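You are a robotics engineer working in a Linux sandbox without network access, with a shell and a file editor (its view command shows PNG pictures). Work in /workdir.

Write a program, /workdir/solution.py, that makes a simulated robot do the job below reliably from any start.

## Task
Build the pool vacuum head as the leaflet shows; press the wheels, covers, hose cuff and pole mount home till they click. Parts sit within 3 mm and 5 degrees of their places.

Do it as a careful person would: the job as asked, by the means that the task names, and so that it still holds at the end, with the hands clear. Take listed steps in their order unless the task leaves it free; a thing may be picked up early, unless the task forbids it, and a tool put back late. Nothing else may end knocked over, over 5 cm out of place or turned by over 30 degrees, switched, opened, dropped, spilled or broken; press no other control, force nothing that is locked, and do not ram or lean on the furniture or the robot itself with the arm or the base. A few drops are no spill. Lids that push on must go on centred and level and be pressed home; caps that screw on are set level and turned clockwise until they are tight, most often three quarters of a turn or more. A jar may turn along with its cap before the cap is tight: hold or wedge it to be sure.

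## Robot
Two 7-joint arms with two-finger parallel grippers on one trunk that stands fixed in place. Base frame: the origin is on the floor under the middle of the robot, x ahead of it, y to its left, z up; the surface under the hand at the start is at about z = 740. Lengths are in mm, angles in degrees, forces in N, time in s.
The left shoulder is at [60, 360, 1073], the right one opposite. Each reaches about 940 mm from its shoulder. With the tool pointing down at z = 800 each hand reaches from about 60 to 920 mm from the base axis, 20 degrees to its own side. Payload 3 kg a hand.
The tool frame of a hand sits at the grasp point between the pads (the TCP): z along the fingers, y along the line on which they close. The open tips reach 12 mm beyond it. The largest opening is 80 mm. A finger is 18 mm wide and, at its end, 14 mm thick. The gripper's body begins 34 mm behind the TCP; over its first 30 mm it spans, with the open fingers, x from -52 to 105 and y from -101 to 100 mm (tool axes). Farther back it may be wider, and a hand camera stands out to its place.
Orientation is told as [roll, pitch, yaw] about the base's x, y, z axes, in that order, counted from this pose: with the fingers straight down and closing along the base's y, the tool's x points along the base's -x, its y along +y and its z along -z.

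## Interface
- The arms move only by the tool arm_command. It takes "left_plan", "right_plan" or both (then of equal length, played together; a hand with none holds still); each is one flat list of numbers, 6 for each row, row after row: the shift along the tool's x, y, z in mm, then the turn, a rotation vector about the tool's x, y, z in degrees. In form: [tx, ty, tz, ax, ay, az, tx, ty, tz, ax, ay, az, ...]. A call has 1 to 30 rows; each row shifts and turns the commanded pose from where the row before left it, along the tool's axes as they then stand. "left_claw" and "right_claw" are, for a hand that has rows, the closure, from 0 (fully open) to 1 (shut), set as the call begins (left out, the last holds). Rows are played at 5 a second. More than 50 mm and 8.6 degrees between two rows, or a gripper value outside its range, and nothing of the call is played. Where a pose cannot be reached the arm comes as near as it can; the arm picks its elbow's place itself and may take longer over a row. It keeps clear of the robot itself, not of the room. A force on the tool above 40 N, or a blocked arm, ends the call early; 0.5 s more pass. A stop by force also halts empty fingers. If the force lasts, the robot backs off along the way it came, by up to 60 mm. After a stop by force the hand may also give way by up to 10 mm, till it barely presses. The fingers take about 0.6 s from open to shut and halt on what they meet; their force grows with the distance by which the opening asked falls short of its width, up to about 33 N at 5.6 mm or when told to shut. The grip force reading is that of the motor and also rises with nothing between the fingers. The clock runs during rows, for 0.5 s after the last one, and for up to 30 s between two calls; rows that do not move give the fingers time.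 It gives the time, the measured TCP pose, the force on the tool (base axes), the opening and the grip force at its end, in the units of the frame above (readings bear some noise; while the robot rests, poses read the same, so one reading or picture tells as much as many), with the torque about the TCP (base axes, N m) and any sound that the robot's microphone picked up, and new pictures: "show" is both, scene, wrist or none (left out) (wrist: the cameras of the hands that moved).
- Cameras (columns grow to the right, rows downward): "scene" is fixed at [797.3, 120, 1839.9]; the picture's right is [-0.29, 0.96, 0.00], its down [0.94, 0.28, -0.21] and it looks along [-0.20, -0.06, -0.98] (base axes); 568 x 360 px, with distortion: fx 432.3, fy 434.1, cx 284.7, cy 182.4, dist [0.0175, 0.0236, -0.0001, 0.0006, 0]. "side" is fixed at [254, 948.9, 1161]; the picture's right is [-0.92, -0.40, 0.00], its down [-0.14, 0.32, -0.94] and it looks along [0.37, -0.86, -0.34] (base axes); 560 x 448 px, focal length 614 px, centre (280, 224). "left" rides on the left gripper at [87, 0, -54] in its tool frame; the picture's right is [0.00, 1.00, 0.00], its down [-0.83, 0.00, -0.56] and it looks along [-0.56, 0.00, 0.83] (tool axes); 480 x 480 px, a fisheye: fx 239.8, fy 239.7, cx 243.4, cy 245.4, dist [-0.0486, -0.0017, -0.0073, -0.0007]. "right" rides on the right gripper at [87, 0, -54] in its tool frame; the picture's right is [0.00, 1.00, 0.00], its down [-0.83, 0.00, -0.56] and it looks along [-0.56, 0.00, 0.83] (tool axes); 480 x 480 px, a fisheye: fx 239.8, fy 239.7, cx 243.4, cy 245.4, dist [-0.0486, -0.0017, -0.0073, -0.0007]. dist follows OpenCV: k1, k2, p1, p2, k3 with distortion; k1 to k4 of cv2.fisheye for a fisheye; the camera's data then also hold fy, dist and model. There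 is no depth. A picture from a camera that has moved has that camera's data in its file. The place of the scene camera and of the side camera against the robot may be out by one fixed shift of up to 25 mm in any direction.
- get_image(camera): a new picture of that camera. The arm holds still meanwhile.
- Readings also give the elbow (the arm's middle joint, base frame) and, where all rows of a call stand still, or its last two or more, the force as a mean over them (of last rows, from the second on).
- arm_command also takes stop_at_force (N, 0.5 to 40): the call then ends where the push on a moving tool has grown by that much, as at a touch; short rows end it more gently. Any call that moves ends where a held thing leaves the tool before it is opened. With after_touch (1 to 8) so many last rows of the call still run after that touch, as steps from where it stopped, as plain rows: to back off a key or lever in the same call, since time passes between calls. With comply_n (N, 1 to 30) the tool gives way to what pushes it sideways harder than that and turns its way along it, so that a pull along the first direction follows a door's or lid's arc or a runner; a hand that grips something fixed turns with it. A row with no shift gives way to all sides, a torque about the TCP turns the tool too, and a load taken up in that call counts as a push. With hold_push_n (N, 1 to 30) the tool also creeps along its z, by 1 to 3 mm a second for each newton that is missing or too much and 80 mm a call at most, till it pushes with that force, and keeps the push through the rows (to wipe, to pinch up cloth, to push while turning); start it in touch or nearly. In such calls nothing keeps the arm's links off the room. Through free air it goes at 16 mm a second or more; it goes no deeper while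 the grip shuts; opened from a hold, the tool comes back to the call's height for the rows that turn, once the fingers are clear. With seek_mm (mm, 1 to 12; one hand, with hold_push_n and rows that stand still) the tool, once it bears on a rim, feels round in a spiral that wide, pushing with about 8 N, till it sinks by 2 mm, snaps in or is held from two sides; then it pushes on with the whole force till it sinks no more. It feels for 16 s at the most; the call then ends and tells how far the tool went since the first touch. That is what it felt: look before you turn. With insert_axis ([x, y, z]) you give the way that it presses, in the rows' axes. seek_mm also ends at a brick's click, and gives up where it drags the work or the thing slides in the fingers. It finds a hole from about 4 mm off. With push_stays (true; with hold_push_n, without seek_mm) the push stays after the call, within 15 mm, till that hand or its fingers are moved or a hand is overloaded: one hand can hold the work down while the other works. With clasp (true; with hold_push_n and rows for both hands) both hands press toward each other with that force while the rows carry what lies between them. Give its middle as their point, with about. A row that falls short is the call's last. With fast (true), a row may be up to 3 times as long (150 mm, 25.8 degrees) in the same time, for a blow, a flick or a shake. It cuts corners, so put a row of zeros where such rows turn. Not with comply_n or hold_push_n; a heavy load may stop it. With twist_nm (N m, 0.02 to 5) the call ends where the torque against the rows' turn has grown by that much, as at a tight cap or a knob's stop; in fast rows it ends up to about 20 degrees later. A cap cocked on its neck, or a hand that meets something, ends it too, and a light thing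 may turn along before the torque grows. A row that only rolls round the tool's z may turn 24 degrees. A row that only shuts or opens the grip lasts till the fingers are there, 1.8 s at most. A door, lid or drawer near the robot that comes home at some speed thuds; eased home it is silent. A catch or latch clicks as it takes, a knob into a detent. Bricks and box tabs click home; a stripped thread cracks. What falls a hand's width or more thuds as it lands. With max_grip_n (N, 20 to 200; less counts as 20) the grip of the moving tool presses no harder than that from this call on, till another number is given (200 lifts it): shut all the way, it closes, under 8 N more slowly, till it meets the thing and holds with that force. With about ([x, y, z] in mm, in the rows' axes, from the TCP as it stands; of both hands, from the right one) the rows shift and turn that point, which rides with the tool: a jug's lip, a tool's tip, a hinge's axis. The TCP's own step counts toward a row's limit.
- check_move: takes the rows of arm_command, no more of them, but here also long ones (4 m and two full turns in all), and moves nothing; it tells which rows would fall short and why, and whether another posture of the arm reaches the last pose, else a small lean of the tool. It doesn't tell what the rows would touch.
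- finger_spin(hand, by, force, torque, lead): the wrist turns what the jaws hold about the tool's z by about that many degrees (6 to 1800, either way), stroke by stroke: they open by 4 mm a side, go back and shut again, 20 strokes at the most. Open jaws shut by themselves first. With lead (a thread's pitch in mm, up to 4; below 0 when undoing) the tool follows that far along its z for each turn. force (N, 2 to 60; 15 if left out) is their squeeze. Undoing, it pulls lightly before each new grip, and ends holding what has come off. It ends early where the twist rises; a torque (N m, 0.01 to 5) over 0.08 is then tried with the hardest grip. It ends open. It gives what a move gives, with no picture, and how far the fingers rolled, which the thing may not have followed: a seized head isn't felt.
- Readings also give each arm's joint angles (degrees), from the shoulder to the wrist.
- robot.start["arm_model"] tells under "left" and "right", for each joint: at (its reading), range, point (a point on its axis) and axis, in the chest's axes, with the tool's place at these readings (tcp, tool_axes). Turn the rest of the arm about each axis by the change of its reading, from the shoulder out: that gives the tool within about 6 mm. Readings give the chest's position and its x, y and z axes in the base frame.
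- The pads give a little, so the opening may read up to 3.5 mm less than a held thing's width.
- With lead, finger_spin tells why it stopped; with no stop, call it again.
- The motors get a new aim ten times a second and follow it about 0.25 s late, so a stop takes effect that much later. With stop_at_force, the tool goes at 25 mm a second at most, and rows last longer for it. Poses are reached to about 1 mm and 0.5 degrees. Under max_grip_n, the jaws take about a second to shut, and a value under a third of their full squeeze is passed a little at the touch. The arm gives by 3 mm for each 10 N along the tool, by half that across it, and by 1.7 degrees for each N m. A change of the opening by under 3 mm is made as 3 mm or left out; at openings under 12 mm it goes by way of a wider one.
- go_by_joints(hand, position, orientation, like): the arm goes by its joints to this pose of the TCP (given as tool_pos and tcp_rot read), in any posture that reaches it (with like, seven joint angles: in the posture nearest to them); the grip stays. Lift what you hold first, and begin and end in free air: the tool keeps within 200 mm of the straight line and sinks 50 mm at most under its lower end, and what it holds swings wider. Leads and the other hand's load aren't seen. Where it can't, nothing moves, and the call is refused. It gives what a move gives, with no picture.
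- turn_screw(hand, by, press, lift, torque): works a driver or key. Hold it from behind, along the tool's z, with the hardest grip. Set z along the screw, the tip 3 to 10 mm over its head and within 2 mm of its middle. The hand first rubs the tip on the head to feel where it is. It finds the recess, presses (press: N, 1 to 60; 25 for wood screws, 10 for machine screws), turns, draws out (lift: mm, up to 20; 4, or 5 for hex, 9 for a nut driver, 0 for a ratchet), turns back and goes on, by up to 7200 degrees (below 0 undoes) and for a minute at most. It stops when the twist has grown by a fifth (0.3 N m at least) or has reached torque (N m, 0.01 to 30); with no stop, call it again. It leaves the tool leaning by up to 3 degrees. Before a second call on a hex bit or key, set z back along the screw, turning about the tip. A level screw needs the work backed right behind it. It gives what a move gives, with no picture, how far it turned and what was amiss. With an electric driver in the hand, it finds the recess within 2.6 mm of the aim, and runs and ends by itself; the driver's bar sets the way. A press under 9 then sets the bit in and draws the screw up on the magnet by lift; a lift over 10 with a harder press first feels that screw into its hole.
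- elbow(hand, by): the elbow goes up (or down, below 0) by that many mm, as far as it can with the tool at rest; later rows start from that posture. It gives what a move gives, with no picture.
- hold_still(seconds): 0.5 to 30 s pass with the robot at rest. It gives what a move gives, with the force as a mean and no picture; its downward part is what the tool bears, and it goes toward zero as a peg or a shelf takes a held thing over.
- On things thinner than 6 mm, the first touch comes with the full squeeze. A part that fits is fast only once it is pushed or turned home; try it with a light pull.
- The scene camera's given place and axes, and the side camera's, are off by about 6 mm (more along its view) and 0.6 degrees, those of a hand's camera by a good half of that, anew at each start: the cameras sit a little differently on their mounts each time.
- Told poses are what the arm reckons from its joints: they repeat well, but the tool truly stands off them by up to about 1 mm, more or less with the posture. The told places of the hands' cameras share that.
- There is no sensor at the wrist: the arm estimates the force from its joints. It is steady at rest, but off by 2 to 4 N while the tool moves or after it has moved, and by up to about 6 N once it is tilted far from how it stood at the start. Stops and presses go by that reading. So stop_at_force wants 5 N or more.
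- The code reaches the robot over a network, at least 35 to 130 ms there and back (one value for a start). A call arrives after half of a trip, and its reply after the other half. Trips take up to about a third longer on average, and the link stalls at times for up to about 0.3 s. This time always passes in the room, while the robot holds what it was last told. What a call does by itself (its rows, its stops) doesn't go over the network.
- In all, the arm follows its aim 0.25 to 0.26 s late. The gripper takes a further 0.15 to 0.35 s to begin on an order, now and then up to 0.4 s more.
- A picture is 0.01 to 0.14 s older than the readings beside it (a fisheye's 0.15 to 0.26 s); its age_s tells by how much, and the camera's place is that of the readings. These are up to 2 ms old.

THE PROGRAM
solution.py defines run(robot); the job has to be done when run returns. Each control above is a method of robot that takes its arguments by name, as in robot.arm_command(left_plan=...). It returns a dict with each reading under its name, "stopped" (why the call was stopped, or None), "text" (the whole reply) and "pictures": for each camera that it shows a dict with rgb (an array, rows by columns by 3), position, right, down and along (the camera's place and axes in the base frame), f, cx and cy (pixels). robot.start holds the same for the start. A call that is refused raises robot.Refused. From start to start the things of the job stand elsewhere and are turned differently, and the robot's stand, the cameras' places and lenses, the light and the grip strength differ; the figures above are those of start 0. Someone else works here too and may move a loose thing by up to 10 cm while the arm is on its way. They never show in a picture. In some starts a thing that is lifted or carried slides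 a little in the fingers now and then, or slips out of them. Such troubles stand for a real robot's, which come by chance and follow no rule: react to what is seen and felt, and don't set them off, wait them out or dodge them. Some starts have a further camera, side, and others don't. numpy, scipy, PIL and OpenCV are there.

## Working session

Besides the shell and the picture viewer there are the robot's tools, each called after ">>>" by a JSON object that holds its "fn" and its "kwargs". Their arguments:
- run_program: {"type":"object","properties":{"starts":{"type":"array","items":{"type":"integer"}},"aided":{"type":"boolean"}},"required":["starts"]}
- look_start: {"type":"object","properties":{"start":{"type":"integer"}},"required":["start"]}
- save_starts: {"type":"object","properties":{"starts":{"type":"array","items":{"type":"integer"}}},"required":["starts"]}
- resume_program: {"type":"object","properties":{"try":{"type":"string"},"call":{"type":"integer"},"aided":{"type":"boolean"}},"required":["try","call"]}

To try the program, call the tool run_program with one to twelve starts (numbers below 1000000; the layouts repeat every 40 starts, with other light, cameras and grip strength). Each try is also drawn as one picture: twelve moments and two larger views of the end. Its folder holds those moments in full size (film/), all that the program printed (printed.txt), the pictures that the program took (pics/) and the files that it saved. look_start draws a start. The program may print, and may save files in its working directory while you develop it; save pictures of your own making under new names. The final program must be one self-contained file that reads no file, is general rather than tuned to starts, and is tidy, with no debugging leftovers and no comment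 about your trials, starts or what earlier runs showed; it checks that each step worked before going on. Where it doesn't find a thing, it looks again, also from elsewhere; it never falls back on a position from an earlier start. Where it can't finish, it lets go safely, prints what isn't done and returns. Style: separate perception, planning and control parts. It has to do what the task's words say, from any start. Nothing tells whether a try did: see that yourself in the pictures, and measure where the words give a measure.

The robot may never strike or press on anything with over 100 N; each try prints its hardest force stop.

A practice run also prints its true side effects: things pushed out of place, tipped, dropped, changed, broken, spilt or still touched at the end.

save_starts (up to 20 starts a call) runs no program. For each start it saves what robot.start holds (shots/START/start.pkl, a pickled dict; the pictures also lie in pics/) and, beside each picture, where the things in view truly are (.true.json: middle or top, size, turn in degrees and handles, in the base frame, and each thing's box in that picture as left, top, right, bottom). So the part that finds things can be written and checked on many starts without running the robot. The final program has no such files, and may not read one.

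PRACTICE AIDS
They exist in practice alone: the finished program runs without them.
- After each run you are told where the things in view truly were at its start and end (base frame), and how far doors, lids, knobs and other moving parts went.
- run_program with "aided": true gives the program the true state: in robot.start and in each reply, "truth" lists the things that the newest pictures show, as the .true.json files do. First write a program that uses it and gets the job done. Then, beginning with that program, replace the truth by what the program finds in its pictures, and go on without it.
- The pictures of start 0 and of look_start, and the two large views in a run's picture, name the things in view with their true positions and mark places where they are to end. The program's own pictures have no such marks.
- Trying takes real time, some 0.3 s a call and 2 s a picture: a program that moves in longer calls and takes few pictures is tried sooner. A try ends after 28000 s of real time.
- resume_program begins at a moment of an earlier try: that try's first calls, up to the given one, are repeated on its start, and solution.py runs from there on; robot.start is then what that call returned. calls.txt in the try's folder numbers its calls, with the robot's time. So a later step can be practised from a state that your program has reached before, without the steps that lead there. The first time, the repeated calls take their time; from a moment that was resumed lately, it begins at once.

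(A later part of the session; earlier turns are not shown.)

>>> {"fn": "run_program", "kwargs": {"starts": [198,199,200,201,202,203,204,205], "aided": false}}

```text
start 198: the program ran to its end; ended at 852 s after 403 calls; force stops 0; side effects: none; picture: runs/032_start198/film.png
truly, at the start (base frame, mm): vacuum head body middle [482.0, -39.0, 755.0], turned -176.0 degrees; ballast weight middle [611.0, 121.0, 748.0], turned 72.0 degrees; ballast weight middle [712.0, -50.0, 748.0], turned 150.0 degrees; ballast weight middle [642.0, -225.0, 748.0], turned 119.0 degrees; ballast weight middle [626.0, -499.0, 748.0], turned -130.0 degrees; wheel middle [690.0, 362.0, 754.0], turned -13.0 degrees; wheel middle [782.0, 437.0, 754.0], turned 123.0 degrees; wheel middle [743.0, 122.0, 754.0], turned -179.0 degrees; wheel middle [507.0, 363.0, 754.0], turned 82.0 degrees; weight cover middle [503.0, -372.0, 750.0], turned -104.0 degrees; weight cover middle [659.0, -356.0, 750.0], turned -37.0 degrees; hose cuff middle [460.0, 186.0, 761.0], turned 82.0 degrees; pole mount middle [806.0, 262.0, 754.0], turned 74.0 degrees; wheel holder middle [590.0, 255.0, 758.0], turned -90.0 degrees
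truly, at the end (base frame, mm): vacuum head body middle [485.0, -40.0, 755.0], turned -176.0 degrees; ballast weight middle [415.0, -12.0, 761.0], turned -176.0 degrees; ballast weight middle [419.0, -78.0, 761.0], turned -176.0 degrees; ballast weight middle [555.0, -69.0, 761.0], turned -176.0 degrees; ballast weight middle [550.0, -2.0, 761.0], turned 4.0 degrees; wheel middle [603.0, 14.0, 763.0], turned -176.0 degrees; wheel middle [360.0, -3.0, 763.0], turned -176.0 degrees; wheel middle [366.0, -95.0, 763.0], turned -176.0 degrees; wheel middle [610.0, -78.0, 763.0], turned -176.0 degrees; weight cover middle [553.0, -36.0, 763.0], turned 4.0 degrees; weight cover middle [417.0, -45.0, 763.0], turned 4.0 degrees; hose cuff middle [483.0, -15.0, 783.0], turned -178.0 degrees; pole mount middle [488.0, -84.0, 803.0], turned -175.0 degrees
Setback: the weight would not go in.
The vacuum head is built.

start 199: the program ran to its end; ended at 973 s after 449 calls; force stops 0; side effects: none; picture: runs/032_start199/film.png
truly, at the start (base frame, mm): vacuum head body middle [614.0, 3.0, 755.0], turned -89.0 degrees; ballast weight middle [635.0, -273.0, 748.0], turned 65.0 degrees; ballast weight middle [743.0, -150.0, 748.0], turned -163.0 degrees; ballast weight middle [694.0, -216.0, 748.0], turned 174.0 degrees; ballast weight middle [738.0, -32.0, 748.0], turned 24.0 degrees; wheel middle [487.0, 206.0, 754.0], turned 121.0 degrees; wheel middle [628.0, 254.0, 768.0], turned -59.0 degrees; wheel middle [451.0, 43.0, 754.0], turned -169.0 degrees; wheel middle [365.0, 235.0, 754.0], turned 15.0 degrees; weight cover middle [429.0, -110.0, 750.0], turned -173.0 degrees; weight cover middle [557.0, -437.0, 750.0], turned 49.0 degrees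; hose cuff middle [789.0, 282.0, 761.0], turned 117.0 degrees; pole mount middle [572.0, 426.0, 754.0], turned 80.0 degrees; leaflet middle [907.0, -150.0, 873.0], turned -87.0 degrees; wheel holder middle [632.0, 239.0, 758.0], turned -85.0 degrees
truly, at the end (base frame, mm): vacuum head body middle [623.0, 4.0, 755.0], turned -90.0 degrees; ballast weight middle [656.0, -63.0, 761.0], turned 90.0 degrees; ballast weight middle [656.0, 71.0, 761.0], turned 91.0 degrees; ballast weight middle [589.0, -64.0, 761.0], turned 90.0 degrees; ballast weight middle [588.0, 71.0, 761.0], turned -89.0 degrees; wheel middle [670.0, -118.0, 763.0], turned -90.0 degrees; wheel middle [668.0, 126.0, 763.0], turned 90.0 degrees; wheel middle [578.0, -118.0, 763.0], turned -90.0 degrees; wheel middle [576.0, 126.0, 763.0], turned 91.0 degrees; weight cover middle [623.0, 72.0, 763.0], turned 90.0 degrees; weight cover middle [623.0, -64.0, 763.0], turned -90.0 degrees; hose cuff middle [597.0, 4.0, 783.0], turned 2.0 degrees; pole mount middle [667.0, 4.0, 803.0], turned -90.0 degrees
Setback: the wheel is no longer where it was.
The vacuum head is built.

start 200: the program ran to its end; ended at 1340 s after 592 calls; force stops 0; side effects: none; picture: runs/032_start200/film.png
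truly, at the start (base frame, mm): vacuum head body middle [721.0, 123.0, 755.0], turned 83.0 degrees; ballast weight middle [470.0, 209.0, 748.0], turned -133.0 degrees; ballast weight middle [791.0, -93.0, 748.0], turned -148.0 degrees; ballast weight middle [540.0, 107.0, 748.0], turned -157.0 degrees; ballast weight middle [566.0, -139.0, 748.0], turned -87.0 degrees; wheel middle [527.0, 448.0, 754.0], turned -145.0 degrees; wheel middle [550.0, 307.0, 754.0], turned -8.0 degrees; wheel middle [547.0, 182.0, 754.0], turned 8.0 degrees; wheel middle [626.0, 506.0, 754.0], turned -163.0 degrees; weight cover middle [692.0, -310.0, 750.0], turned -175.0 degrees; weight cover middle [605.0, -246.0, 750.0], turned 162.0 degrees; hose cuff middle [703.0, 533.0, 761.0], turned 48.0 degrees; pole mount middle [778.0, 365.0, 754.0], turned -121.0 degrees; wheel holder middle [665.0, 365.0, 758.0], turned -92.0 degrees
truly, at the end (base frame, mm): vacuum head body middle [506.0, -68.0, 755.0], turned -29.0 degrees; ballast weight middle [550.0, -130.0, 761.0], turned 150.0 degrees; ballast weight middle [431.0, -64.0, 761.0], turned 151.0 degrees; ballast weight middle [582.0, -71.0, 761.0], turned -29.0 degrees; ballast weight middle [464.0, -5.0, 761.0], turned 151.0 degrees; wheel middle [377.0, -49.0, 763.0], turned -29.0 degrees; wheel middle [422.0, 32.0, 763.0], turned -30.0 degrees; wheel middle [635.0, -88.0, 763.0], turned -29.0 degrees; wheel middle [590.0, -168.0, 763.0], turned 151.0 degrees; weight cover middle [566.0, -101.0, 763.0], turned 151.0 degrees; weight cover middle [447.0, -35.0, 763.0], turned 151.0 degrees; hose cuff middle [494.0, -91.0, 783.0], turned -76.0 degrees; pole mount middle [778.0, 365.0, 754.0], turned -121.0 degrees
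Setback: the hose cuff is not in its seat.
Setback: the body is no longer where it was.
Setback: the hose cuff is no longer where it was.
Setback: the body is no longer where it was.
Setback: something lies in the way.
Setback: the body is no longer where it was.
Setback: something lies in the way.
Setback: the body is no longer where it was.
Setback: the body is no longer where it was.
Setback: the hose cuff is no longer where it was.
Setback: the body is no longer where it was.
Setback: the body is no longer where it was.
Setback: the body is no longer where it was.
Setback: something lies in the way.
Setback: the body is no longer where it was.
Setback: the body is no longer where it was.
Setback: the hose cuff is no longer where it was.
Not fitted: 1 x hose cuff, 1 x pole mount.

start 201: the program ran to its end; ended at 929 s after 435 calls; force stops 0; side effects: none; picture: runs/032_start201/film.png
truly, at the start (base frame, mm): vacuum head body middle [611.0, 71.0, 755.0], turned -92.0 degrees; ballast weight middle [516.0, -213.0, 748.0], turned 12.0 degrees; ballast weight middle [693.0, -323.0, 748.0], turned -30.0 degrees; ballast weight middle [646.0, -229.0, 748.0], turned 24.0 degrees; ballast weight middle [755.0, 76.0, 748.0], turned 35.0 degrees; wheel middle [719.0, 312.0, 754.0], turned 175.0 degrees; wheel middle [789.0, 507.0, 754.0], turned -124.0 degrees; wheel middle [699.0, 389.0, 754.0], turned 142.0 degrees; wheel middle [475.0, 164.0, 754.0], turned 169.0 degrees; weight cover middle [442.0, 50.0, 750.0], turned -155.0 degrees; weight cover middle [474.0, -313.0, 750.0], turned -61.0 degrees; hose cuff middle [828.0, 364.0, 761.0], turned 20.0 degrees; pole mount middle [409.0, 471.0, 754.0], turned 152.0 degrees; wheel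 holder middle [590.0, 355.0, 758.0], turned -90.0 degrees
truly, at the end (base frame, mm): vacuum head body middle [615.0, 64.0, 755.0], turned -92.0 degrees; ballast weight middle [578.0, -2.0, 761.0], turned 88.0 degrees; ballast weight middle [645.0, -6.0, 761.0], turned -92.0 degrees; ballast weight middle [583.0, 133.0, 761.0], turned 88.0 degrees; ballast weight middle [651.0, 131.0, 761.0], turned 88.0 degrees; wheel middle [564.0, -56.0, 763.0], turned -92.0 degrees; wheel middle [573.0, 188.0, 763.0], turned 88.0 degrees; wheel middle [656.0, -60.0, 763.0], turned 88.0 degrees; wheel middle [665.0, 184.0, 763.0], turned 88.0 degrees; weight cover middle [617.0, 132.0, 763.0], turned 88.0 degrees; weight cover middle [612.0, -4.0, 763.0], turned -92.0 degrees; hose cuff middle [589.0, 65.0, 783.0], turned 71.0 degrees; pole mount middle [659.0, 62.0, 803.0], turned -92.0 degrees; wheel holder middle [590.0, 355.0, 758.0], turned -90.0 degrees
Setback: the weight would not go in.
Setback: the weight would not go in.
The vacuum head is built.

start 202: the program ran to its end; ended at 910 s after 428 calls; force stops 0; side effects: none; picture: runs/032_start202/film.png
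truly, at the start (base frame, mm): vacuum head body middle [603.0, 119.0, 755.0], turned -90.0 degrees; ballast weight middle [640.0, -148.0, 748.0], turned 147.0 degrees; ballast weight middle [461.0, -204.0, 748.0], turned -123.0 degrees; ballast weight middle [729.0, 19.0, 748.0], turned 152.0 degrees; ballast weight middle [639.0, -68.0, 748.0], turned -75.0 degrees; wheel middle [762.0, 325.0, 754.0], turned -18.0 degrees; wheel middle [373.0, 398.0, 754.0], turned -107.0 degrees; wheel middle [428.0, 194.0, 754.0], turned -56.0 degrees; wheel middle [419.0, 33.0, 754.0], turned -116.0 degrees; weight cover middle [611.0, -250.0, 750.0], turned -93.0 degrees; weight cover middle [488.0, -401.0, 750.0], turned 88.0 degrees; hose cuff middle [652.0, 541.0, 761.0], turned -53.0 degrees; pole mount middle [747.0, 203.0, 754.0], turned -173.0 degrees; wheel holder middle [590.0, 355.0, 758.0], turned -90.0 degrees; leaflet middle [925.0, 17.0, 873.0], turned -86.0 degrees
truly, at the end (base frame, mm): vacuum head body middle [605.0, 120.0, 755.0], turned -90.0 degrees; ballast weight middle [638.0, 53.0, 761.0], turned 90.0 degrees; ballast weight middle [571.0, 52.0, 761.0], turned -90.0 degrees; ballast weight middle [639.0, 188.0, 761.0], turned -90.0 degrees; ballast weight middle [571.0, 187.0, 761.0], turned 90.0 degrees; wheel middle [652.0, -2.0, 763.0], turned -89.0 degrees; wheel middle [558.0, 242.0, 763.0], turned -90.0 degrees; wheel middle [560.0, -2.0, 763.0], turned 90.0 degrees; wheel middle [650.0, 242.0, 763.0], turned 90.0 degrees; weight cover middle [605.0, 52.0, 763.0], turned 90.0 degrees; weight cover middle [605.0, 188.0, 763.0], turned 90.0 degrees; hose cuff middle [579.0, 120.0, 783.0], turned 137.0 degrees; pole mount middle [649.0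, 120.0, 803.0], turned 90.0 degrees; wheel holder middle [590.0, 355.0, 758.0], turned -90.0 degrees
Setback: the weight is no longer where it was.
Setback: the cover would not go in.
The vacuum head is built.

start 203: the program ran to its end; ended at 1020 s after 479 calls; force stops 0; side effects: none; picture: runs/032_start203/film.png
truly, at the start (base frame, mm): vacuum head body middle [610.0, 0.0, 755.0], turned -90.0 degrees; ballast weight middle [687.0, -363.0, 748.0], turned -59.0 degrees; ballast weight middle [674.0, -182.0, 748.0], turned -86.0 degrees; ballast weight middle [619.0, -247.0, 748.0], turned -42.0 degrees; ballast weight middle [482.0, -136.0, 748.0], turned -144.0 degrees; wheel middle [781.0, 217.0, 754.0], turned -17.0 degrees; wheel middle [771.0, 23.0, 754.0], turned -78.0 degrees; wheel middle [374.0, 237.0, 754.0], turned -26.0 degrees; wheel middle [710.0, 243.0, 754.0], turned 112.0 degrees; weight cover middle [769.0, -122.0, 750.0], turned 1.0 degrees; weight cover middle [568.0, -419.0, 750.0], turned 12.0 degrees; hose cuff middle [663.0, 370.0, 761.0], turned 3.0 degrees; pole mount middle [426.0, 105.0, 754.0], turned -5.0 degrees; wheel holder middle [590.0, 255.0, 758.0], turned -90.0 degrees
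truly, at the end (base frame, mm): vacuum head body middle [614.0, -8.0, 755.0], turned -90.0 degrees; ballast weight middle [647.0, -76.0, 761.0], turned -90.0 degrees; ballast weight middle [580.0, 60.0, 761.0], turned -90.0 degrees; ballast weight middle [579.0, -77.0, 761.0], turned 90.0 degrees; ballast weight middle [648.0, 60.0, 761.0], turned -90.0 degrees; wheel middle [567.0, -130.0, 763.0], turned -90.0 degrees; wheel middle [661.0, 113.0, 763.0], turned 90.0 degrees; wheel middle [569.0, 114.0, 763.0], turned 90.0 degrees; wheel middle [659.0, -131.0, 763.0], turned -90.0 degrees; weight cover middle [615.0, 60.0, 763.0], turned 90.0 degrees; weight cover middle [614.0, -76.0, 763.0], turned 90.0 degrees; hose cuff middle [588.0, -8.0, 783.0], turned 61.0 degrees; pole mount middle [658.0, -8.0, 803.0], turned 90.0 degrees
Setback: the cover is no longer where it was.
Setback: the way to the cover is not free.
The vacuum head is built.

start 204: the program ran to its end; ended at 983 s after 441 calls; force stops 0; side effects: none; picture: runs/032_start204/film.png
truly, at the start (base frame, mm): vacuum head body middle [660.0, 100.0, 755.0], turned -90.0 degrees; ballast weight middle [792.0, -129.0, 748.0], turned 6.0 degrees; ballast weight middle [623.0, -141.0, 748.0], turned 60.0 degrees; ballast weight middle [746.0, -263.0, 748.0], turned 120.0 degrees; ballast weight middle [831.0, -227.0, 748.0], turned -93.0 degrees; wheel middle [530.0, 62.0, 754.0], turned 59.0 degrees; wheel middle [508.0, 348.0, 754.0], turned -124.0 degrees; wheel middle [521.0, 213.0, 754.0], turned 66.0 degrees; wheel middle [804.0, 128.0, 754.0], turned 66.0 degrees; weight cover middle [528.0, -376.0, 750.0], turned 38.0 degrees; weight cover middle [496.0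, -97.0, 750.0], turned -144.0 degrees; hose cuff middle [916.0, 391.0, 761.0], turned -84.0 degrees; pole mount middle [823.0, 289.0, 754.0], turned 169.0 degrees; wheel holder middle [640.0, 355.0, 758.0], turned -90.0 degrees
truly, at the end (base frame, mm): vacuum head body middle [667.0, 98.0, 755.0], turned -90.0 degrees; ballast weight middle [632.0, 166.0, 761.0], turned -90.0 degrees; ballast weight middle [633.0, 30.0, 761.0], turned -90.0 degrees; ballast weight middle [700.0, 31.0, 761.0], turned 90.0 degrees; ballast weight middle [701.0, 167.0, 761.0], turned -90.0 degrees; wheel middle [712.0, 221.0, 763.0], turned -90.0 degrees; wheel middle [714.0, -23.0, 763.0], turned 90.0 degrees; wheel middle [622.0, -24.0, 763.0], turned -90.0 degrees; wheel middle [620.0, 220.0, 763.0], turned 90.0 degrees; weight cover middle [667.0, 30.0, 763.0], turned 90.0 degrees; weight cover middle [667.0, 166.0, 763.0], turned -90.0 degrees; hose cuff middle [641.0, 98.0, 783.0], turned 62.0 degrees; pole mount middle [711.0, 99.0, 803.0], turned -90.0 degrees
Setback: the hose cuff is no longer where it was.
The vacuum head is built.

start 205: the program ran to its end; ended at 952 s after 444 calls; force stops 0; side effects: none; picture: runs/032_start205/film.png
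truly, at the start (base frame, mm): vacuum head body middle [604.0, 12.0, 755.0], turned -90.0 degrees; ballast weight middle [648.0, -203.0, 748.0], turned -112.0 degrees; ballast weight middle [466.0, 50.0, 748.0], turned -149.0 degrees; ballast weight middle [770.0, -179.0, 748.0], turned -85.0 degrees; ballast weight middle [675.0, -516.0, 748.0], turned 149.0 degrees; wheel middle [410.0, 193.0, 754.0], turned 62.0 degrees; wheel middle [734.0, 245.0, 754.0], turned 171.0 degrees; wheel middle [749.0, 88.0, 754.0], turned -97.0 degrees; wheel middle [448.0, 268.0, 754.0], turned 33.0 degrees; weight cover middle [409.0, -260.0, 750.0], turned 110.0 degrees; weight cover middle [774.0, -304.0, 750.0], turned -3.0 degrees; hose cuff middle [748.0, -73.0, 761.0], turned -126.0 degrees; pole mount middle [852.0, 342.0, 754.0], turned -54.0 degrees; leaflet middle [931.0, -106.0, 873.0], turned -92.0 degrees; wheel holder middle [590.0, 255.0, 758.0], turned -90.0 degrees
truly, at the end (base frame, mm): vacuum head body middle [608.0, 12.0, 755.0], turned -90.0 degrees; ballast weight middle [573.0, -55.0, 761.0], turned 90.0 degrees; ballast weight middle [574.0, 80.0, 761.0], turned 90.0 degrees; ballast weight middle [641.0, 81.0, 761.0], turned -90.0 degrees; ballast weight middle [640.0, -55.0, 761.0], turned 90.0 degrees; wheel middle [655.0, 134.0, 763.0], turned -90.0 degrees; wheel middle [653.0, -110.0, 763.0], turned -90.0 degrees; wheel middle [561.0, -109.0, 763.0], turned -90.0 degrees; wheel middle [563.0, 135.0, 763.0], turned -91.0 degrees; weight cover middle [608.0, 80.0, 763.0], turned 90.0 degrees; weight cover middle [607.0, -56.0, 763.0], turned -90.0 degrees; hose cuff middle [582.0, 12.0, 783.0], turned -43.0 degrees; pole mount middle [652.0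, 12.0, 803.0], turned 90.0 degrees
The vacuum head is built.
```

```bash
cd /workdir; ls runs/032_start200; ls runs/032_start200/pics | wc -l; cat runs/032_start200/printed.txt; wc -l runs/032_start200/calls.txt; ls dev dev/src 2>/dev/null; cat dev/build.sh
```

```text
calls.txt
film
film.png
pics
printed.txt
solution.py
340
Setback: the hose cuff is not in its seat.
Setback: the body is no longer where it was.
Setback: the hose cuff is no longer where it was.
Setback: the body is no longer where it was.
Setback: something lies in the way.
Setback: the body is no longer where it was.
Setback: something lies in the way.
Setback: the body is no longer where it was.
Setback: the body is no longer where it was.
Setback: the hose cuff is no longer where it was.
Setback: the body is no longer where it was.
Setback: the body is no longer where it was.
Setback: the body is no longer where it was.
Setback: something lies in the way.
Setback: the body is no longer where it was.
Setback: the body is no longer where it was.
Setback: the hose cuff is no longer where it was.
Not fitted: 1 x hose cuff, 1 x pole mount.
592 runs/032_start200/calls.txt
dev:
bench.py
body.pkl
body2.pkl
build.sh
cam.py
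cases.pkl
chaos.py
chaos_old.py
dev_survey.py
ed.py
ends.py
ends029.txt
exp3.py
explib.py
fitdims.py
head.py
head2.py
ins.py
kin0.py
lib.py
mkcases.py
mock.py
models0.py
mont.py
only.py
pathtest.py
phantom.py
poptest.py
refine_body.py
rep.sh
rep2.py
replay.py
show.sh
src
summ.py
summ2.py
t.py
t1.py
t2.py
t3.py
t4.py
t5.py
t6.py
tail.py
verify.py

dev/src:
10_geometry.py
20_models.py
30_camera.py
32_find.py
40_planning.py
50_control.py
60_job.py
#!/bin/sh
cd /workdir/dev; cat src/*.py > /tmp/final.py
if [ "$1" = final ]; then cp /tmp/final.py ../solution.py; elif [ "$1" = chaos ]; then cat /tmp/final.py tail.py chaos.py > ../solution.py; else cat /tmp/final.py tail.py > ../solution.py; fi
cd ..; python -c "import solution" && wc -l solution.py; rm -rf __pycache__
```

View /workdir/runs/032_start200/film.png

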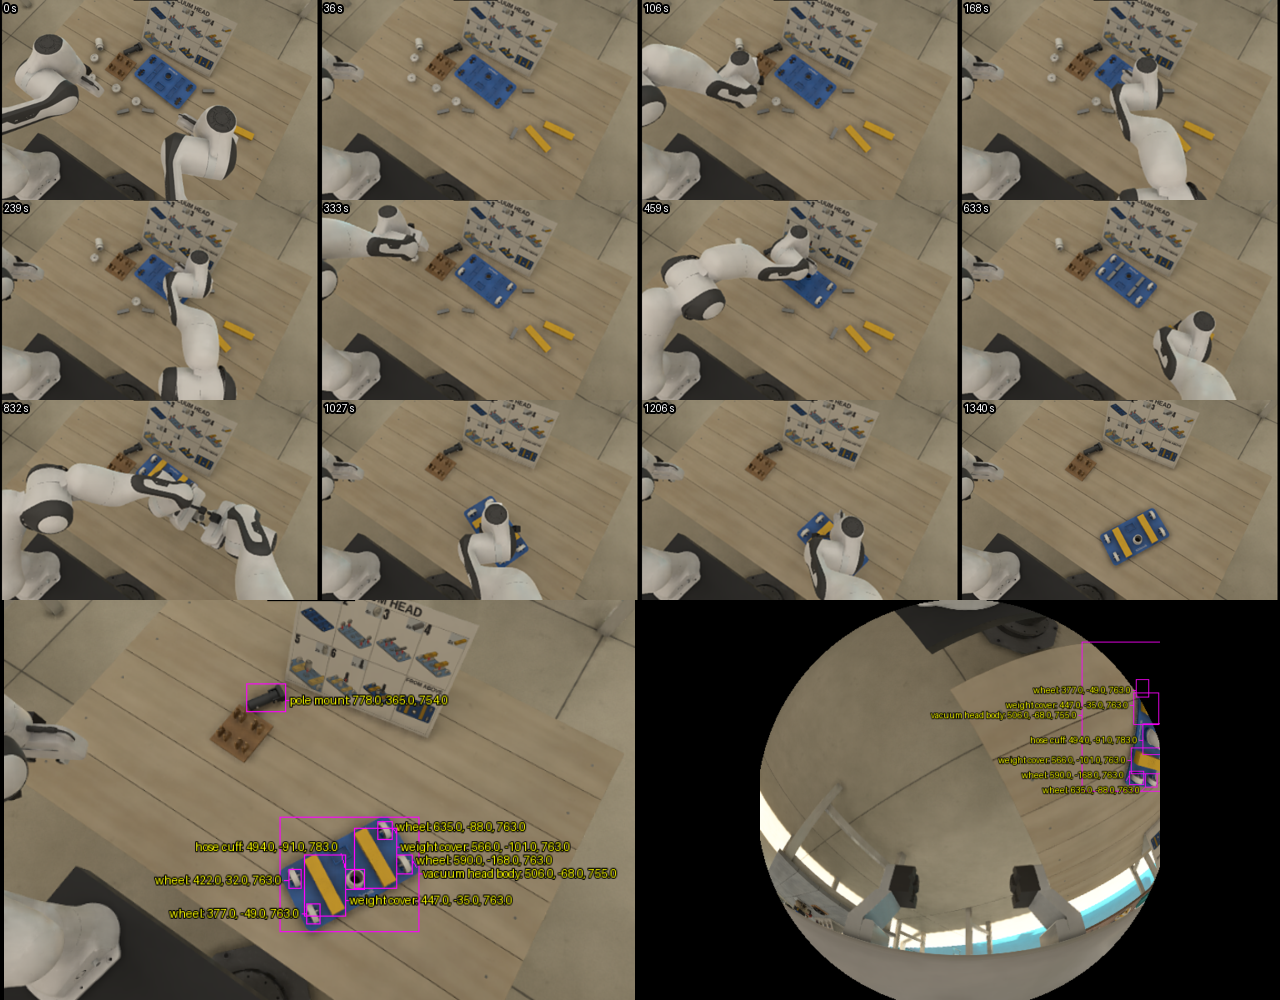

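```bash
cd /workdir; cat dev/src/60_job.py | sed -n 1,520p
```

```text
# ======================================================================================
# The job
# ======================================================================================

class Job:
    """Builds the vacuum head part by part, planning each step from how things stand."""

    SURVEY = [(350, 120), (530, 120), (730, 120), (730, 420), (530, 450), (350, 450)]
    MOST_STEPS = 30      # for one part
    MOST_SEARCHES = 4    # of the whole bench, for one thing

    def __init__(self, robot):
        self.scene = Scene()
        self.rig = Rig(robot, self.scene)
        self.headings = itertools.count(0, 137)

    def build(self):
        scene = self.scene
        if self.persist(self.take_stock, lambda: scene.among("loose")[2:], 3):
            for count in range(sum(len(kind.seats) for kind in LEAFLET_ORDER)):
                if not self.persist(self.advance, lambda: len(scene.among("seated")) > count and not scene.unlatched(),
                                    self.MOST_STEPS):
                    return

    def persist(self, step, done, most):
        """Repeats a step, whatever sets it back, till the aim is reached; tells whether it was."""
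        for _ in range(most):
            with noting_setbacks():
                step()
            if done():
                return True
        return False

    def advance(self):
        """Does the next step that brings the leaflet's next part nearer to its seat."""
        scene = self.scene
        if not self.rig.holds:
            if scene.body.state == "lost":
                self.look_for(scene.body)
            if scene.unlatched() and not scene.strays():
                return self.press(scene.unlatched()[0])
            return self.take_next()
        (hand, hold), = self.rig.holds.items()
        planner = PartPlanner(self.rig.arms, scene, hold.thing)
        hold.tries -= 1
        if hold.tries >= 0 and scene.body.state != "lost" and not scene.unlatched():
            direct = planner.insertion(hand, hold.grasp)
            handover = planner.handover(hand, hold.grasp) if direct.cost > planner.HANDOVER else Choice()
            if direct.cost <= min(handover.cost, planner.DETOUR + 10):
                return self.insert(hand, direct)
            if handover.cost <= planner.DETOUR + 10:
                return self.hand_over(hand, handover, planner)
        return self.set_down(hand)

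    def finish(self):
        """Lays down what is still held, clears the hands and says what is not done."""
        for hand in list(self.rig.holds):
            if not self.persist(lambda: self.set_down(hand), lambda: hand not in self.rig.holds, 3):
                with noting_setbacks():
                    self.let_go(hand)
        for hand in OTHER:
            with noting_setbacks():
                self.rig.park(hand)
        missing = [f"{len(self.scene.free_seats(kind))} x {kind.name}"
                   for kind in LEAFLET_ORDER if self.scene.free_seats(kind)]
        print("Not fitted: " + ", ".join(missing) + "." if missing else "The vacuum head is built.")

    # Looking

    def survey(self):
        """Views of the whole bench from above, for each hand."""
        views = {hand: [] for hand in OTHER}
        for hand in OTHER:
            for x, y in self.SURVEY:
                self.rig.travel(hand, shift(x, y if hand == "left" else -y, TABLE + 310) @ TOOL_DOWN)
                views[hand] += self.rig.look(hand)
        return views

    def view_of(self, target, height, heading, aside=87, hand=None):
        """A view of a place from above, with the nearer hand unless one is named."""
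        hand = hand or ("left" if target[1] > 0 else "right")
        arm, obstacles = self.rig.arms[hand], Obstacles(self.scene.besides())
        tool = next(viewpoints(arm, self.rig.boxes(hand), obstacles, target, height, heading, aside), None)
        if tool is None:
            raise Setback(f"the {hand} hand can't look there")
        self.rig.travel(hand, tool)
        return self.rig.look(hand)[0]

    def take_stock(self):
        """Finds the body and the leaflet, calibrates both cameras on the body, then finds the rest."""
        scene, views = self.scene, self.survey()
        scene.search(views["left"] + views["right"], families=("blue", "paper"))
        if scene.body.state == "lost":
            raise Setback("the body is not in sight")
        for hand in ("right", "left"):
            views[hand] += self.calibrate(hand, views[hand])
            for view in views[hand]:
                view.pose = view.told @ self.rig.mounts[hand]
        views = views["left"] + views["right"]
        scene.body.state = "lost"
        scene.search(views)
        scene.search(views, thorough=True)

    def calibrate(self, hand, far_views):
        """Finds a camera's mount from close views of the body, in which the body has to lie still."""
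        body = self.scene.body
        for _ in range(3):
            views = [self.view_of(body.pose[:3, 3], 150, heading, 37, hand) for heading in (-95, 0, 95)]
            for used in (views + best_views(far_views, body.pose, 2), views):
                mount, misfit = camera_mount(used, body.pose)
                if misfit < 3:
                    self.rig.mounts[hand] = mount
                    return views
            body.state = "lost"
            self.look_for(body)
        raise Setback(f"the {hand} camera's views don't agree")

    def look_for(self, thing):
        """Searches round a lost thing's last place from several sides, then the whole bench."""
        if thing.vain_searches == self.MOST_SEARCHES:
            raise Setback(f"a {thing.kind.name} is gone")
        views = []
        if thing.pose is not None:
            place = np.r_[np.clip(thing.pose[:2, 3], (300, -600), (850, 600)), TABLE]
            for height in (200, 150, 150):
                with suppress(Setback):
                    views.append(self.view_of(place, height, next(self.headings) % 240 - 120))
                    self.scene.review(views[-1])
                if len(views) > 1:
                    self.scene.search(views, around(place, 200), thorough=True)
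                if thing.state != "lost":
                    return
        views += sum(self.survey().values(), [])
        for other in self.scene.among("loose"):
            if other.kind.family == thing.kind.family and other not in self.scene.strays():
                other.state = "lost"
        self.scene.search(views)
        self.scene.search(views, thorough=True)
        if thing.state == "lost":
            thing.vain_searches += 1
            raise Setback(f"a {thing.kind.name} is nowhere to be seen")

    def inspect_weights(self):
        """The weights merely lie in their pockets, so they are looked at again before they are covered."""
        scene, views = self.scene, []
        doubtful = [thing for thing in scene.among("seated") if thing.kind is WEIGHT]
        for headings in ((45, -60), (-15, 100)):
            if not doubtful:
                return
            views += [self.view_of(scene.body.pose[:3, 3], 140, heading) for heading in headings]
            if not scene.follow(scene.body, views):
                raise Setback("the body is no longer where it was")
            doubtful = [thing for thing in doubtful
                        if scene.share_seen(thing, views) > 0.8 and not scene.sits(thing, views)]
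        for thing in doubtful:
            thing.state = "lost"
        if doubtful:
            raise Setback("a weight is not in its pocket")

    # Steps

    def take_next(self):
        """Picks up the leaflet's next part, once all of its kind are found and the body is ready for it."""
        scene = self.scene
        kind = scene.next_kind()
        for thing in scene.among("lost"):
            if thing.kind is kind and thing.state == "lost":
                with noting_setbacks():
                    self.look_for(thing)
        hiding = kind is COVER and any(thing.kind is COVER for thing in scene.strays())
        if kind is COVER and not hiding:
            self.inspect_weights()
        thing, choice = self.choose_part(kind)
        self.pick(thing, choice)
        if hiding:  # it is laid aside, so that the weights can be seen first
            self.rig.holds[choice.hand].tries = 0

    def choose_part(self, kind):
        """The part of a kind to take next, and how; one that has fallen on the body goes first."""
        scene = self.scene
        plans = {thing: PartPlanner(self.rig.arms, scene, thing).pick(thing.pose)
                 for thing in scene.among("loose") if thing.kind is kind}
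        thing = min(plans, key=lambda one: plans[one].cost - 100 * (one in scene.strays()), default=None)
        if thing is None or plans[thing].cost == np.inf:
            for thing in plans:
                thing.state = "lost"
            raise Setback(f"no {kind.name} can be taken")
        return thing, plans[thing]

    def pick(self, thing, choice):
        """Comes down on a part, correcting the aim from two pictures on the way, grips and lifts it."""
        rig, scene, kind, planned = self.rig, self.scene, thing.kind, thing.pose
        hand, grasp, tool, views = choice.hand, choice.grasp, choice.tool, []
        thing.state = "lost"  # till it is seen again, since it may be moved meanwhile
        with rig.approach(hand, gate_of(tool), tool):
            rig.set_jaws(hand, grasp.gap)
            for distance in (30, 0):
                views += rig.look(hand)
                if not (scene.follow(thing, views[-1:]) and scene.follow(thing, views, 2.0)):
                    scene.search(views[-1:], around(thing.pose[:3, 3], 150))
                    raise Setback(f"the {kind.name} is no longer where it was")
                scene.review(views[-1], but=thing)
                tool = kind.nearest_twin(thing.pose, planned) @ inv(planned) @ choice.tool
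                if PartPlanner(rig.arms, scene, thing).take_cost(hand, tool, grasp, -1.0) == np.inf:
                    raise Setback(f"the way to the {kind.name} is not free")
                rig.reach(hand, backed(tool, distance), pace=15 if distance else 3, touch=7)
            self.close_on(hand, thing, thing.pose, grasp)
        rig.reach(hand, raised(rig.tool(hand), GATE), touch=20)

    def close_on(self, hand, thing, pose, grasp):
        """Shuts the fingers on a part seen at this pose; if they don't find its width, they open again."""
        rig = self.rig
        rig.set_jaws(hand, 0)
        if not (0.5 * grasp.width if grasp.rough else grasp.width - 4.2) < rig.gap(hand) < grasp.width + 3:
            rig.set_jaws(hand, grasp.gap)
            raise Setback(f"the fingers missed the {thing.kind.name}")
        rig.holds[hand] = Hold.taken(thing, pose, rig.tool(hand), grasp, rig.gap(hand))
        thing.state = "held"

    def hand_over(self, giver, choice, planner):
        """Passes the part to the other hand in the air, which takes it by other faces."""
        rig, taker = self.rig, choice.hand
        hold, grasp = rig.holds[giver], Grasp(choice.tool, choice.grasp.width)
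        place = planner.meeting_place(giver, hold.grasp, grasp)
        if place is None:
            hold.tries = 0
            raise Setback("there is no room for a handover")
        rig.travel(giver, place @ hold.grasp.pose)
        with rig.approach(taker, backed(place @ grasp.pose, GATE), place @ grasp.pose):
            rig.set_jaws(taker, grasp.gap)
            rig.see_hold(giver, rig.look(giver))
            if room_between(hold.grasp, grasp) < 1:
                raise Setback(f"the {hold.thing.kind.name} has slid in the fingers")
            rig.reach(taker, backed(hold.thing.pose @ grasp.pose, 28), touch=7)
            seen = fit_edges(hold.thing.kind.mesh, hold.thing.pose, rig.look(giver, taker), [2.0] * 6, 10)
            pose = hold.thing.kind.nearest_twin(seen.pose, hold.thing.pose)
            rig.reach(taker, pose @ grasp.pose, pace=4, touch=7)
            self.close_on(taker, hold.thing, pose, grasp)
            rig.release(giver)
            rig.reach(giver, backed(rig.tool(giver), GATE))

    def set_down(self, hand):
        """Lays the held part on bare table. How it comes to rest there has to be seen anew."""
        rig, thing = self.rig, self.rig.holds[hand].thing
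        choice = PartPlanner(rig.arms, self.scene, thing).set_down(hand, rig.holds[hand].grasp)
        if choice.cost == np.inf:
            raise Setback(f"there is no room to lay the {thing.kind.name} down")
        rig.travel(hand, raised(choice.tool, GATE), choice.tool)
        self.scene.review(rig.look(hand)[0])
        if PartPlanner(rig.arms, self.scene, thing).crowding(choice.tool @ inv(choice.grasp.pose)):
            raise Setback("something lies in the way")
        rig.glide(hand, raised(choice.tool, 12), touch=7)
        self.let_go(hand)

    def let_go(self, hand):
        """Lowers the held part till it bears on something, opens the fingers and draws them back."""
        rig, thing = self.rig, self.rig.holds[hand].thing
        height = apply(thing.pose, thing.kind.mesh.corners)[:, 2].min() - TABLE
        rig.glide(hand, raised(rig.aims[hand], -height - 12), pace=1.5, touch=6)
        rig.release(hand)
        thing.state = "lost"
        rig.reach(hand, gate_of(rig.tool(hand)))

    def insert(self, hand, choice):
        """Brings the part over its seat, works it in, lets go and checks it."""
        rig, thing = self.rig, self.rig.holds[hand].thing
        with rig.approach(hand, raised(choice.tool, GATE), choice.tool):
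            insertion = Insertion(rig, hand, choice.seat)
            insertion.line_up()
            if not (insertion.lean_in() if thing.kind.snug_corner else insertion.feel_in()):
                raise Setback(f"the {thing.kind.name} would not go in")
        rig.release(hand)
        thing.state, thing.seat = "seated", choice.seat
        thing.clicked, thing.unlatched = insertion.clicked, thing.kind.clicks and not insertion.clicked
        self.check_seated(hand, thing)

    def press(self, thing):
        """Presses a seated part home with the fingertips. One that has never clicked is then fitted anew."""
        rig, scene, clicks = self.rig, self.scene, self.rig.clicks
        choice = PartPlanner(rig.arms, scene, thing).press()
        if choice.cost < np.inf:
            hand, planned = choice.hand, scene.body.pose
            with rig.approach(hand, gate_of(choice.tool), choice.tool):
                rig.set_jaws(hand, choice.grasp.gap)
                if not scene.follow(scene.body, rig.look(hand), 4.0):
                    raise Setback("the body is no longer where it was")
                tool = scene.body.pose @ inv(planned) @ choice.tool
                rig.reach(hand, tool, touch=7)
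                for force in (28, 35):
                    rig.glide(hand, raised(tool, -28), pace=1.0, touch=force)
                    thing.clicked |= rig.clicks > clicks
                    if thing.clicked:
                        break
            rig.glide(hand, gate_of(tool), touch=20)
        thing.unlatched = False
        if not thing.clicked:
            thing.state = "lost"
            raise Setback(f"the {thing.kind.name} does not click")

    def check_seated(self, hand, thing):
        """Lifts the open hand off a part. It has to be there, and one without a catch be seen to lie deep."""
        rig, scene = self.rig, self.scene
        views = [] if thing.kind.clicks else rig.look(hand)
        rig.reach(hand, raised(rig.tool(hand), GATE))
        views += rig.look(hand)
        scene.follow(scene.body, views[-1:], 4.0)
        if scene.is_missing(thing, views[-1]) if thing.kind.clicks else not scene.sits(thing, views):
            thing.state = "lost"
            raise Setback(f"the {thing.kind.name} is not in its seat")


def run(robot):
    job = Job(robot)
    try:
        job.build()
    finally:
        job.finish()
```

```bash
cd /workdir; cat dev/src/60_job.py | sed -n 520,1100p
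```

```text
(no output)
```

```bash
cd /workdir; wc -l dev/src/*; sed -n 370,440p runs/032_start200/calls.txt | cut -c1-220; ls runs/032_start200/pics | sed -n 180,260p | tr '\n' ' '
```

```text
   193 dev/src/10_geometry.py
   229 dev/src/20_models.py
   212 dev/src/30_camera.py
   468 dev/src/32_find.py
   469 dev/src/40_planning.py
   272 dev/src/50_control.py
   319 dev/src/60_job.py
  2162 total
370 810.8 s arm_command
371 814.3 s arm_command
372 819.0 s go_by_joints
373 822.9 s go_by_joints
374 827.2 s go_by_joints
375 828.8 s arm_command
376 829.6 s arm_command
377 832.2 s arm_command
378 833.0 s arm_command
379 835.1 s arm_command
380 837.2 s arm_command
381 838.4 s arm_command
382 839.9 s arm_command
383 843.5 s arm_command
384 846.8 s go_by_joints
385 849.3 s go_by_joints
386 851.7 s go_by_joints
387 852.5 s arm_command
388 855.7 s arm_command
389 856.4 s arm_command
390 857.5 s arm_command
391 861.9 s arm_command
392 866.2 s arm_command
393 871.2 s arm_command
394 872.7 s arm_command
395 876.3 s arm_command
396 877.1 s arm_command
397 881.3 s go_by_joints
398 884.6 s go_by_joints
399 885.4 s arm_command
400 890.1 s go_by_joints
401 891.1 s arm_command
402 899.9 s go_by_joints
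403 901.1 s arm_command
404 901.9 s arm_command
405 904.6 s arm_command
406 905.4 s arm_command
407 908.3 s arm_command
408 909.9 s arm_command
409 911.1 s arm_command
410 914.7 s arm_command
411 918.9 s go_by_joints
412 919.7 s arm_command
413 921.5 s arm_command
414 925.2 s go_by_joints
415 926.0 s arm_command
416 930.8 s arm_command
417 932.0 s arm_command
418 933.5 s arm_command
419 937.1 s arm_command
420 941.5 s go_by_joints
421 942.2 s arm_command
422 948.1 s go_by_joints
423 948.9 s arm_command
424 952.9 s go_by_joints
425 953.7 s arm_command
426 957.0 s go_by_joints
427 957.8 s arm_command
428 959.6 s go_by_joints
429 960.4 s arm_command
430 962.7 s go_by_joints
431 963.5 s arm_command
432 965.0 s go_by_joints
433 965.8 s arm_command
434 968.0 s go_by_joints
435 968.8 s arm_command
436 970.7 s go_by_joints
437 971.5 s arm_command
438 972.9 s go_by_joints
439 974.8 s go_by_joints
440 975.5 s arm_command
359_left.png 363_right.json 363_right.png 365_right.json 365_right.png 372_right.json 372_right.png 379_left.json 379_left.png 381_left.json 381_left.png 384_left.json 384_left.png 386_left.json 386_left.png 389_left.json 389_left.png 391_left.json 391_left.png 397_left.json 397_left.png 399_left.json 399_left.png 410_left.json 410_left.png 413_left.json 413_left.png 415_left.json 415_left.png 424_left.json 424_left.png 427_left.json 427_left.png 427_right.json 427_right.png 436_right.json 436_right.png 438_right.json 438_right.png 446_right.json 446_right.png 449_left.json 449_left.png 451_left.json 451_left.png 454_left.json 454_left.png 456_left.json 456_left.png 462_left.json 462_left.png 466_left.json 466_left.png 472_left.json 472_left.png 474_left.json 474_left.png 476_left.json 476_left.png 478_left.json 478_left.png 480_left.json 480_left.png 482_left.json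 482_left.png 484_left.json 484_left.png 486_left.json 486_left.png 488_left.json 488_left.png 492_right.json 492_right.png 494_right.json 494_right.png 496_right.json 496_right.png 498_right.json 498_right.png 500_right.json 500_right.png 
```

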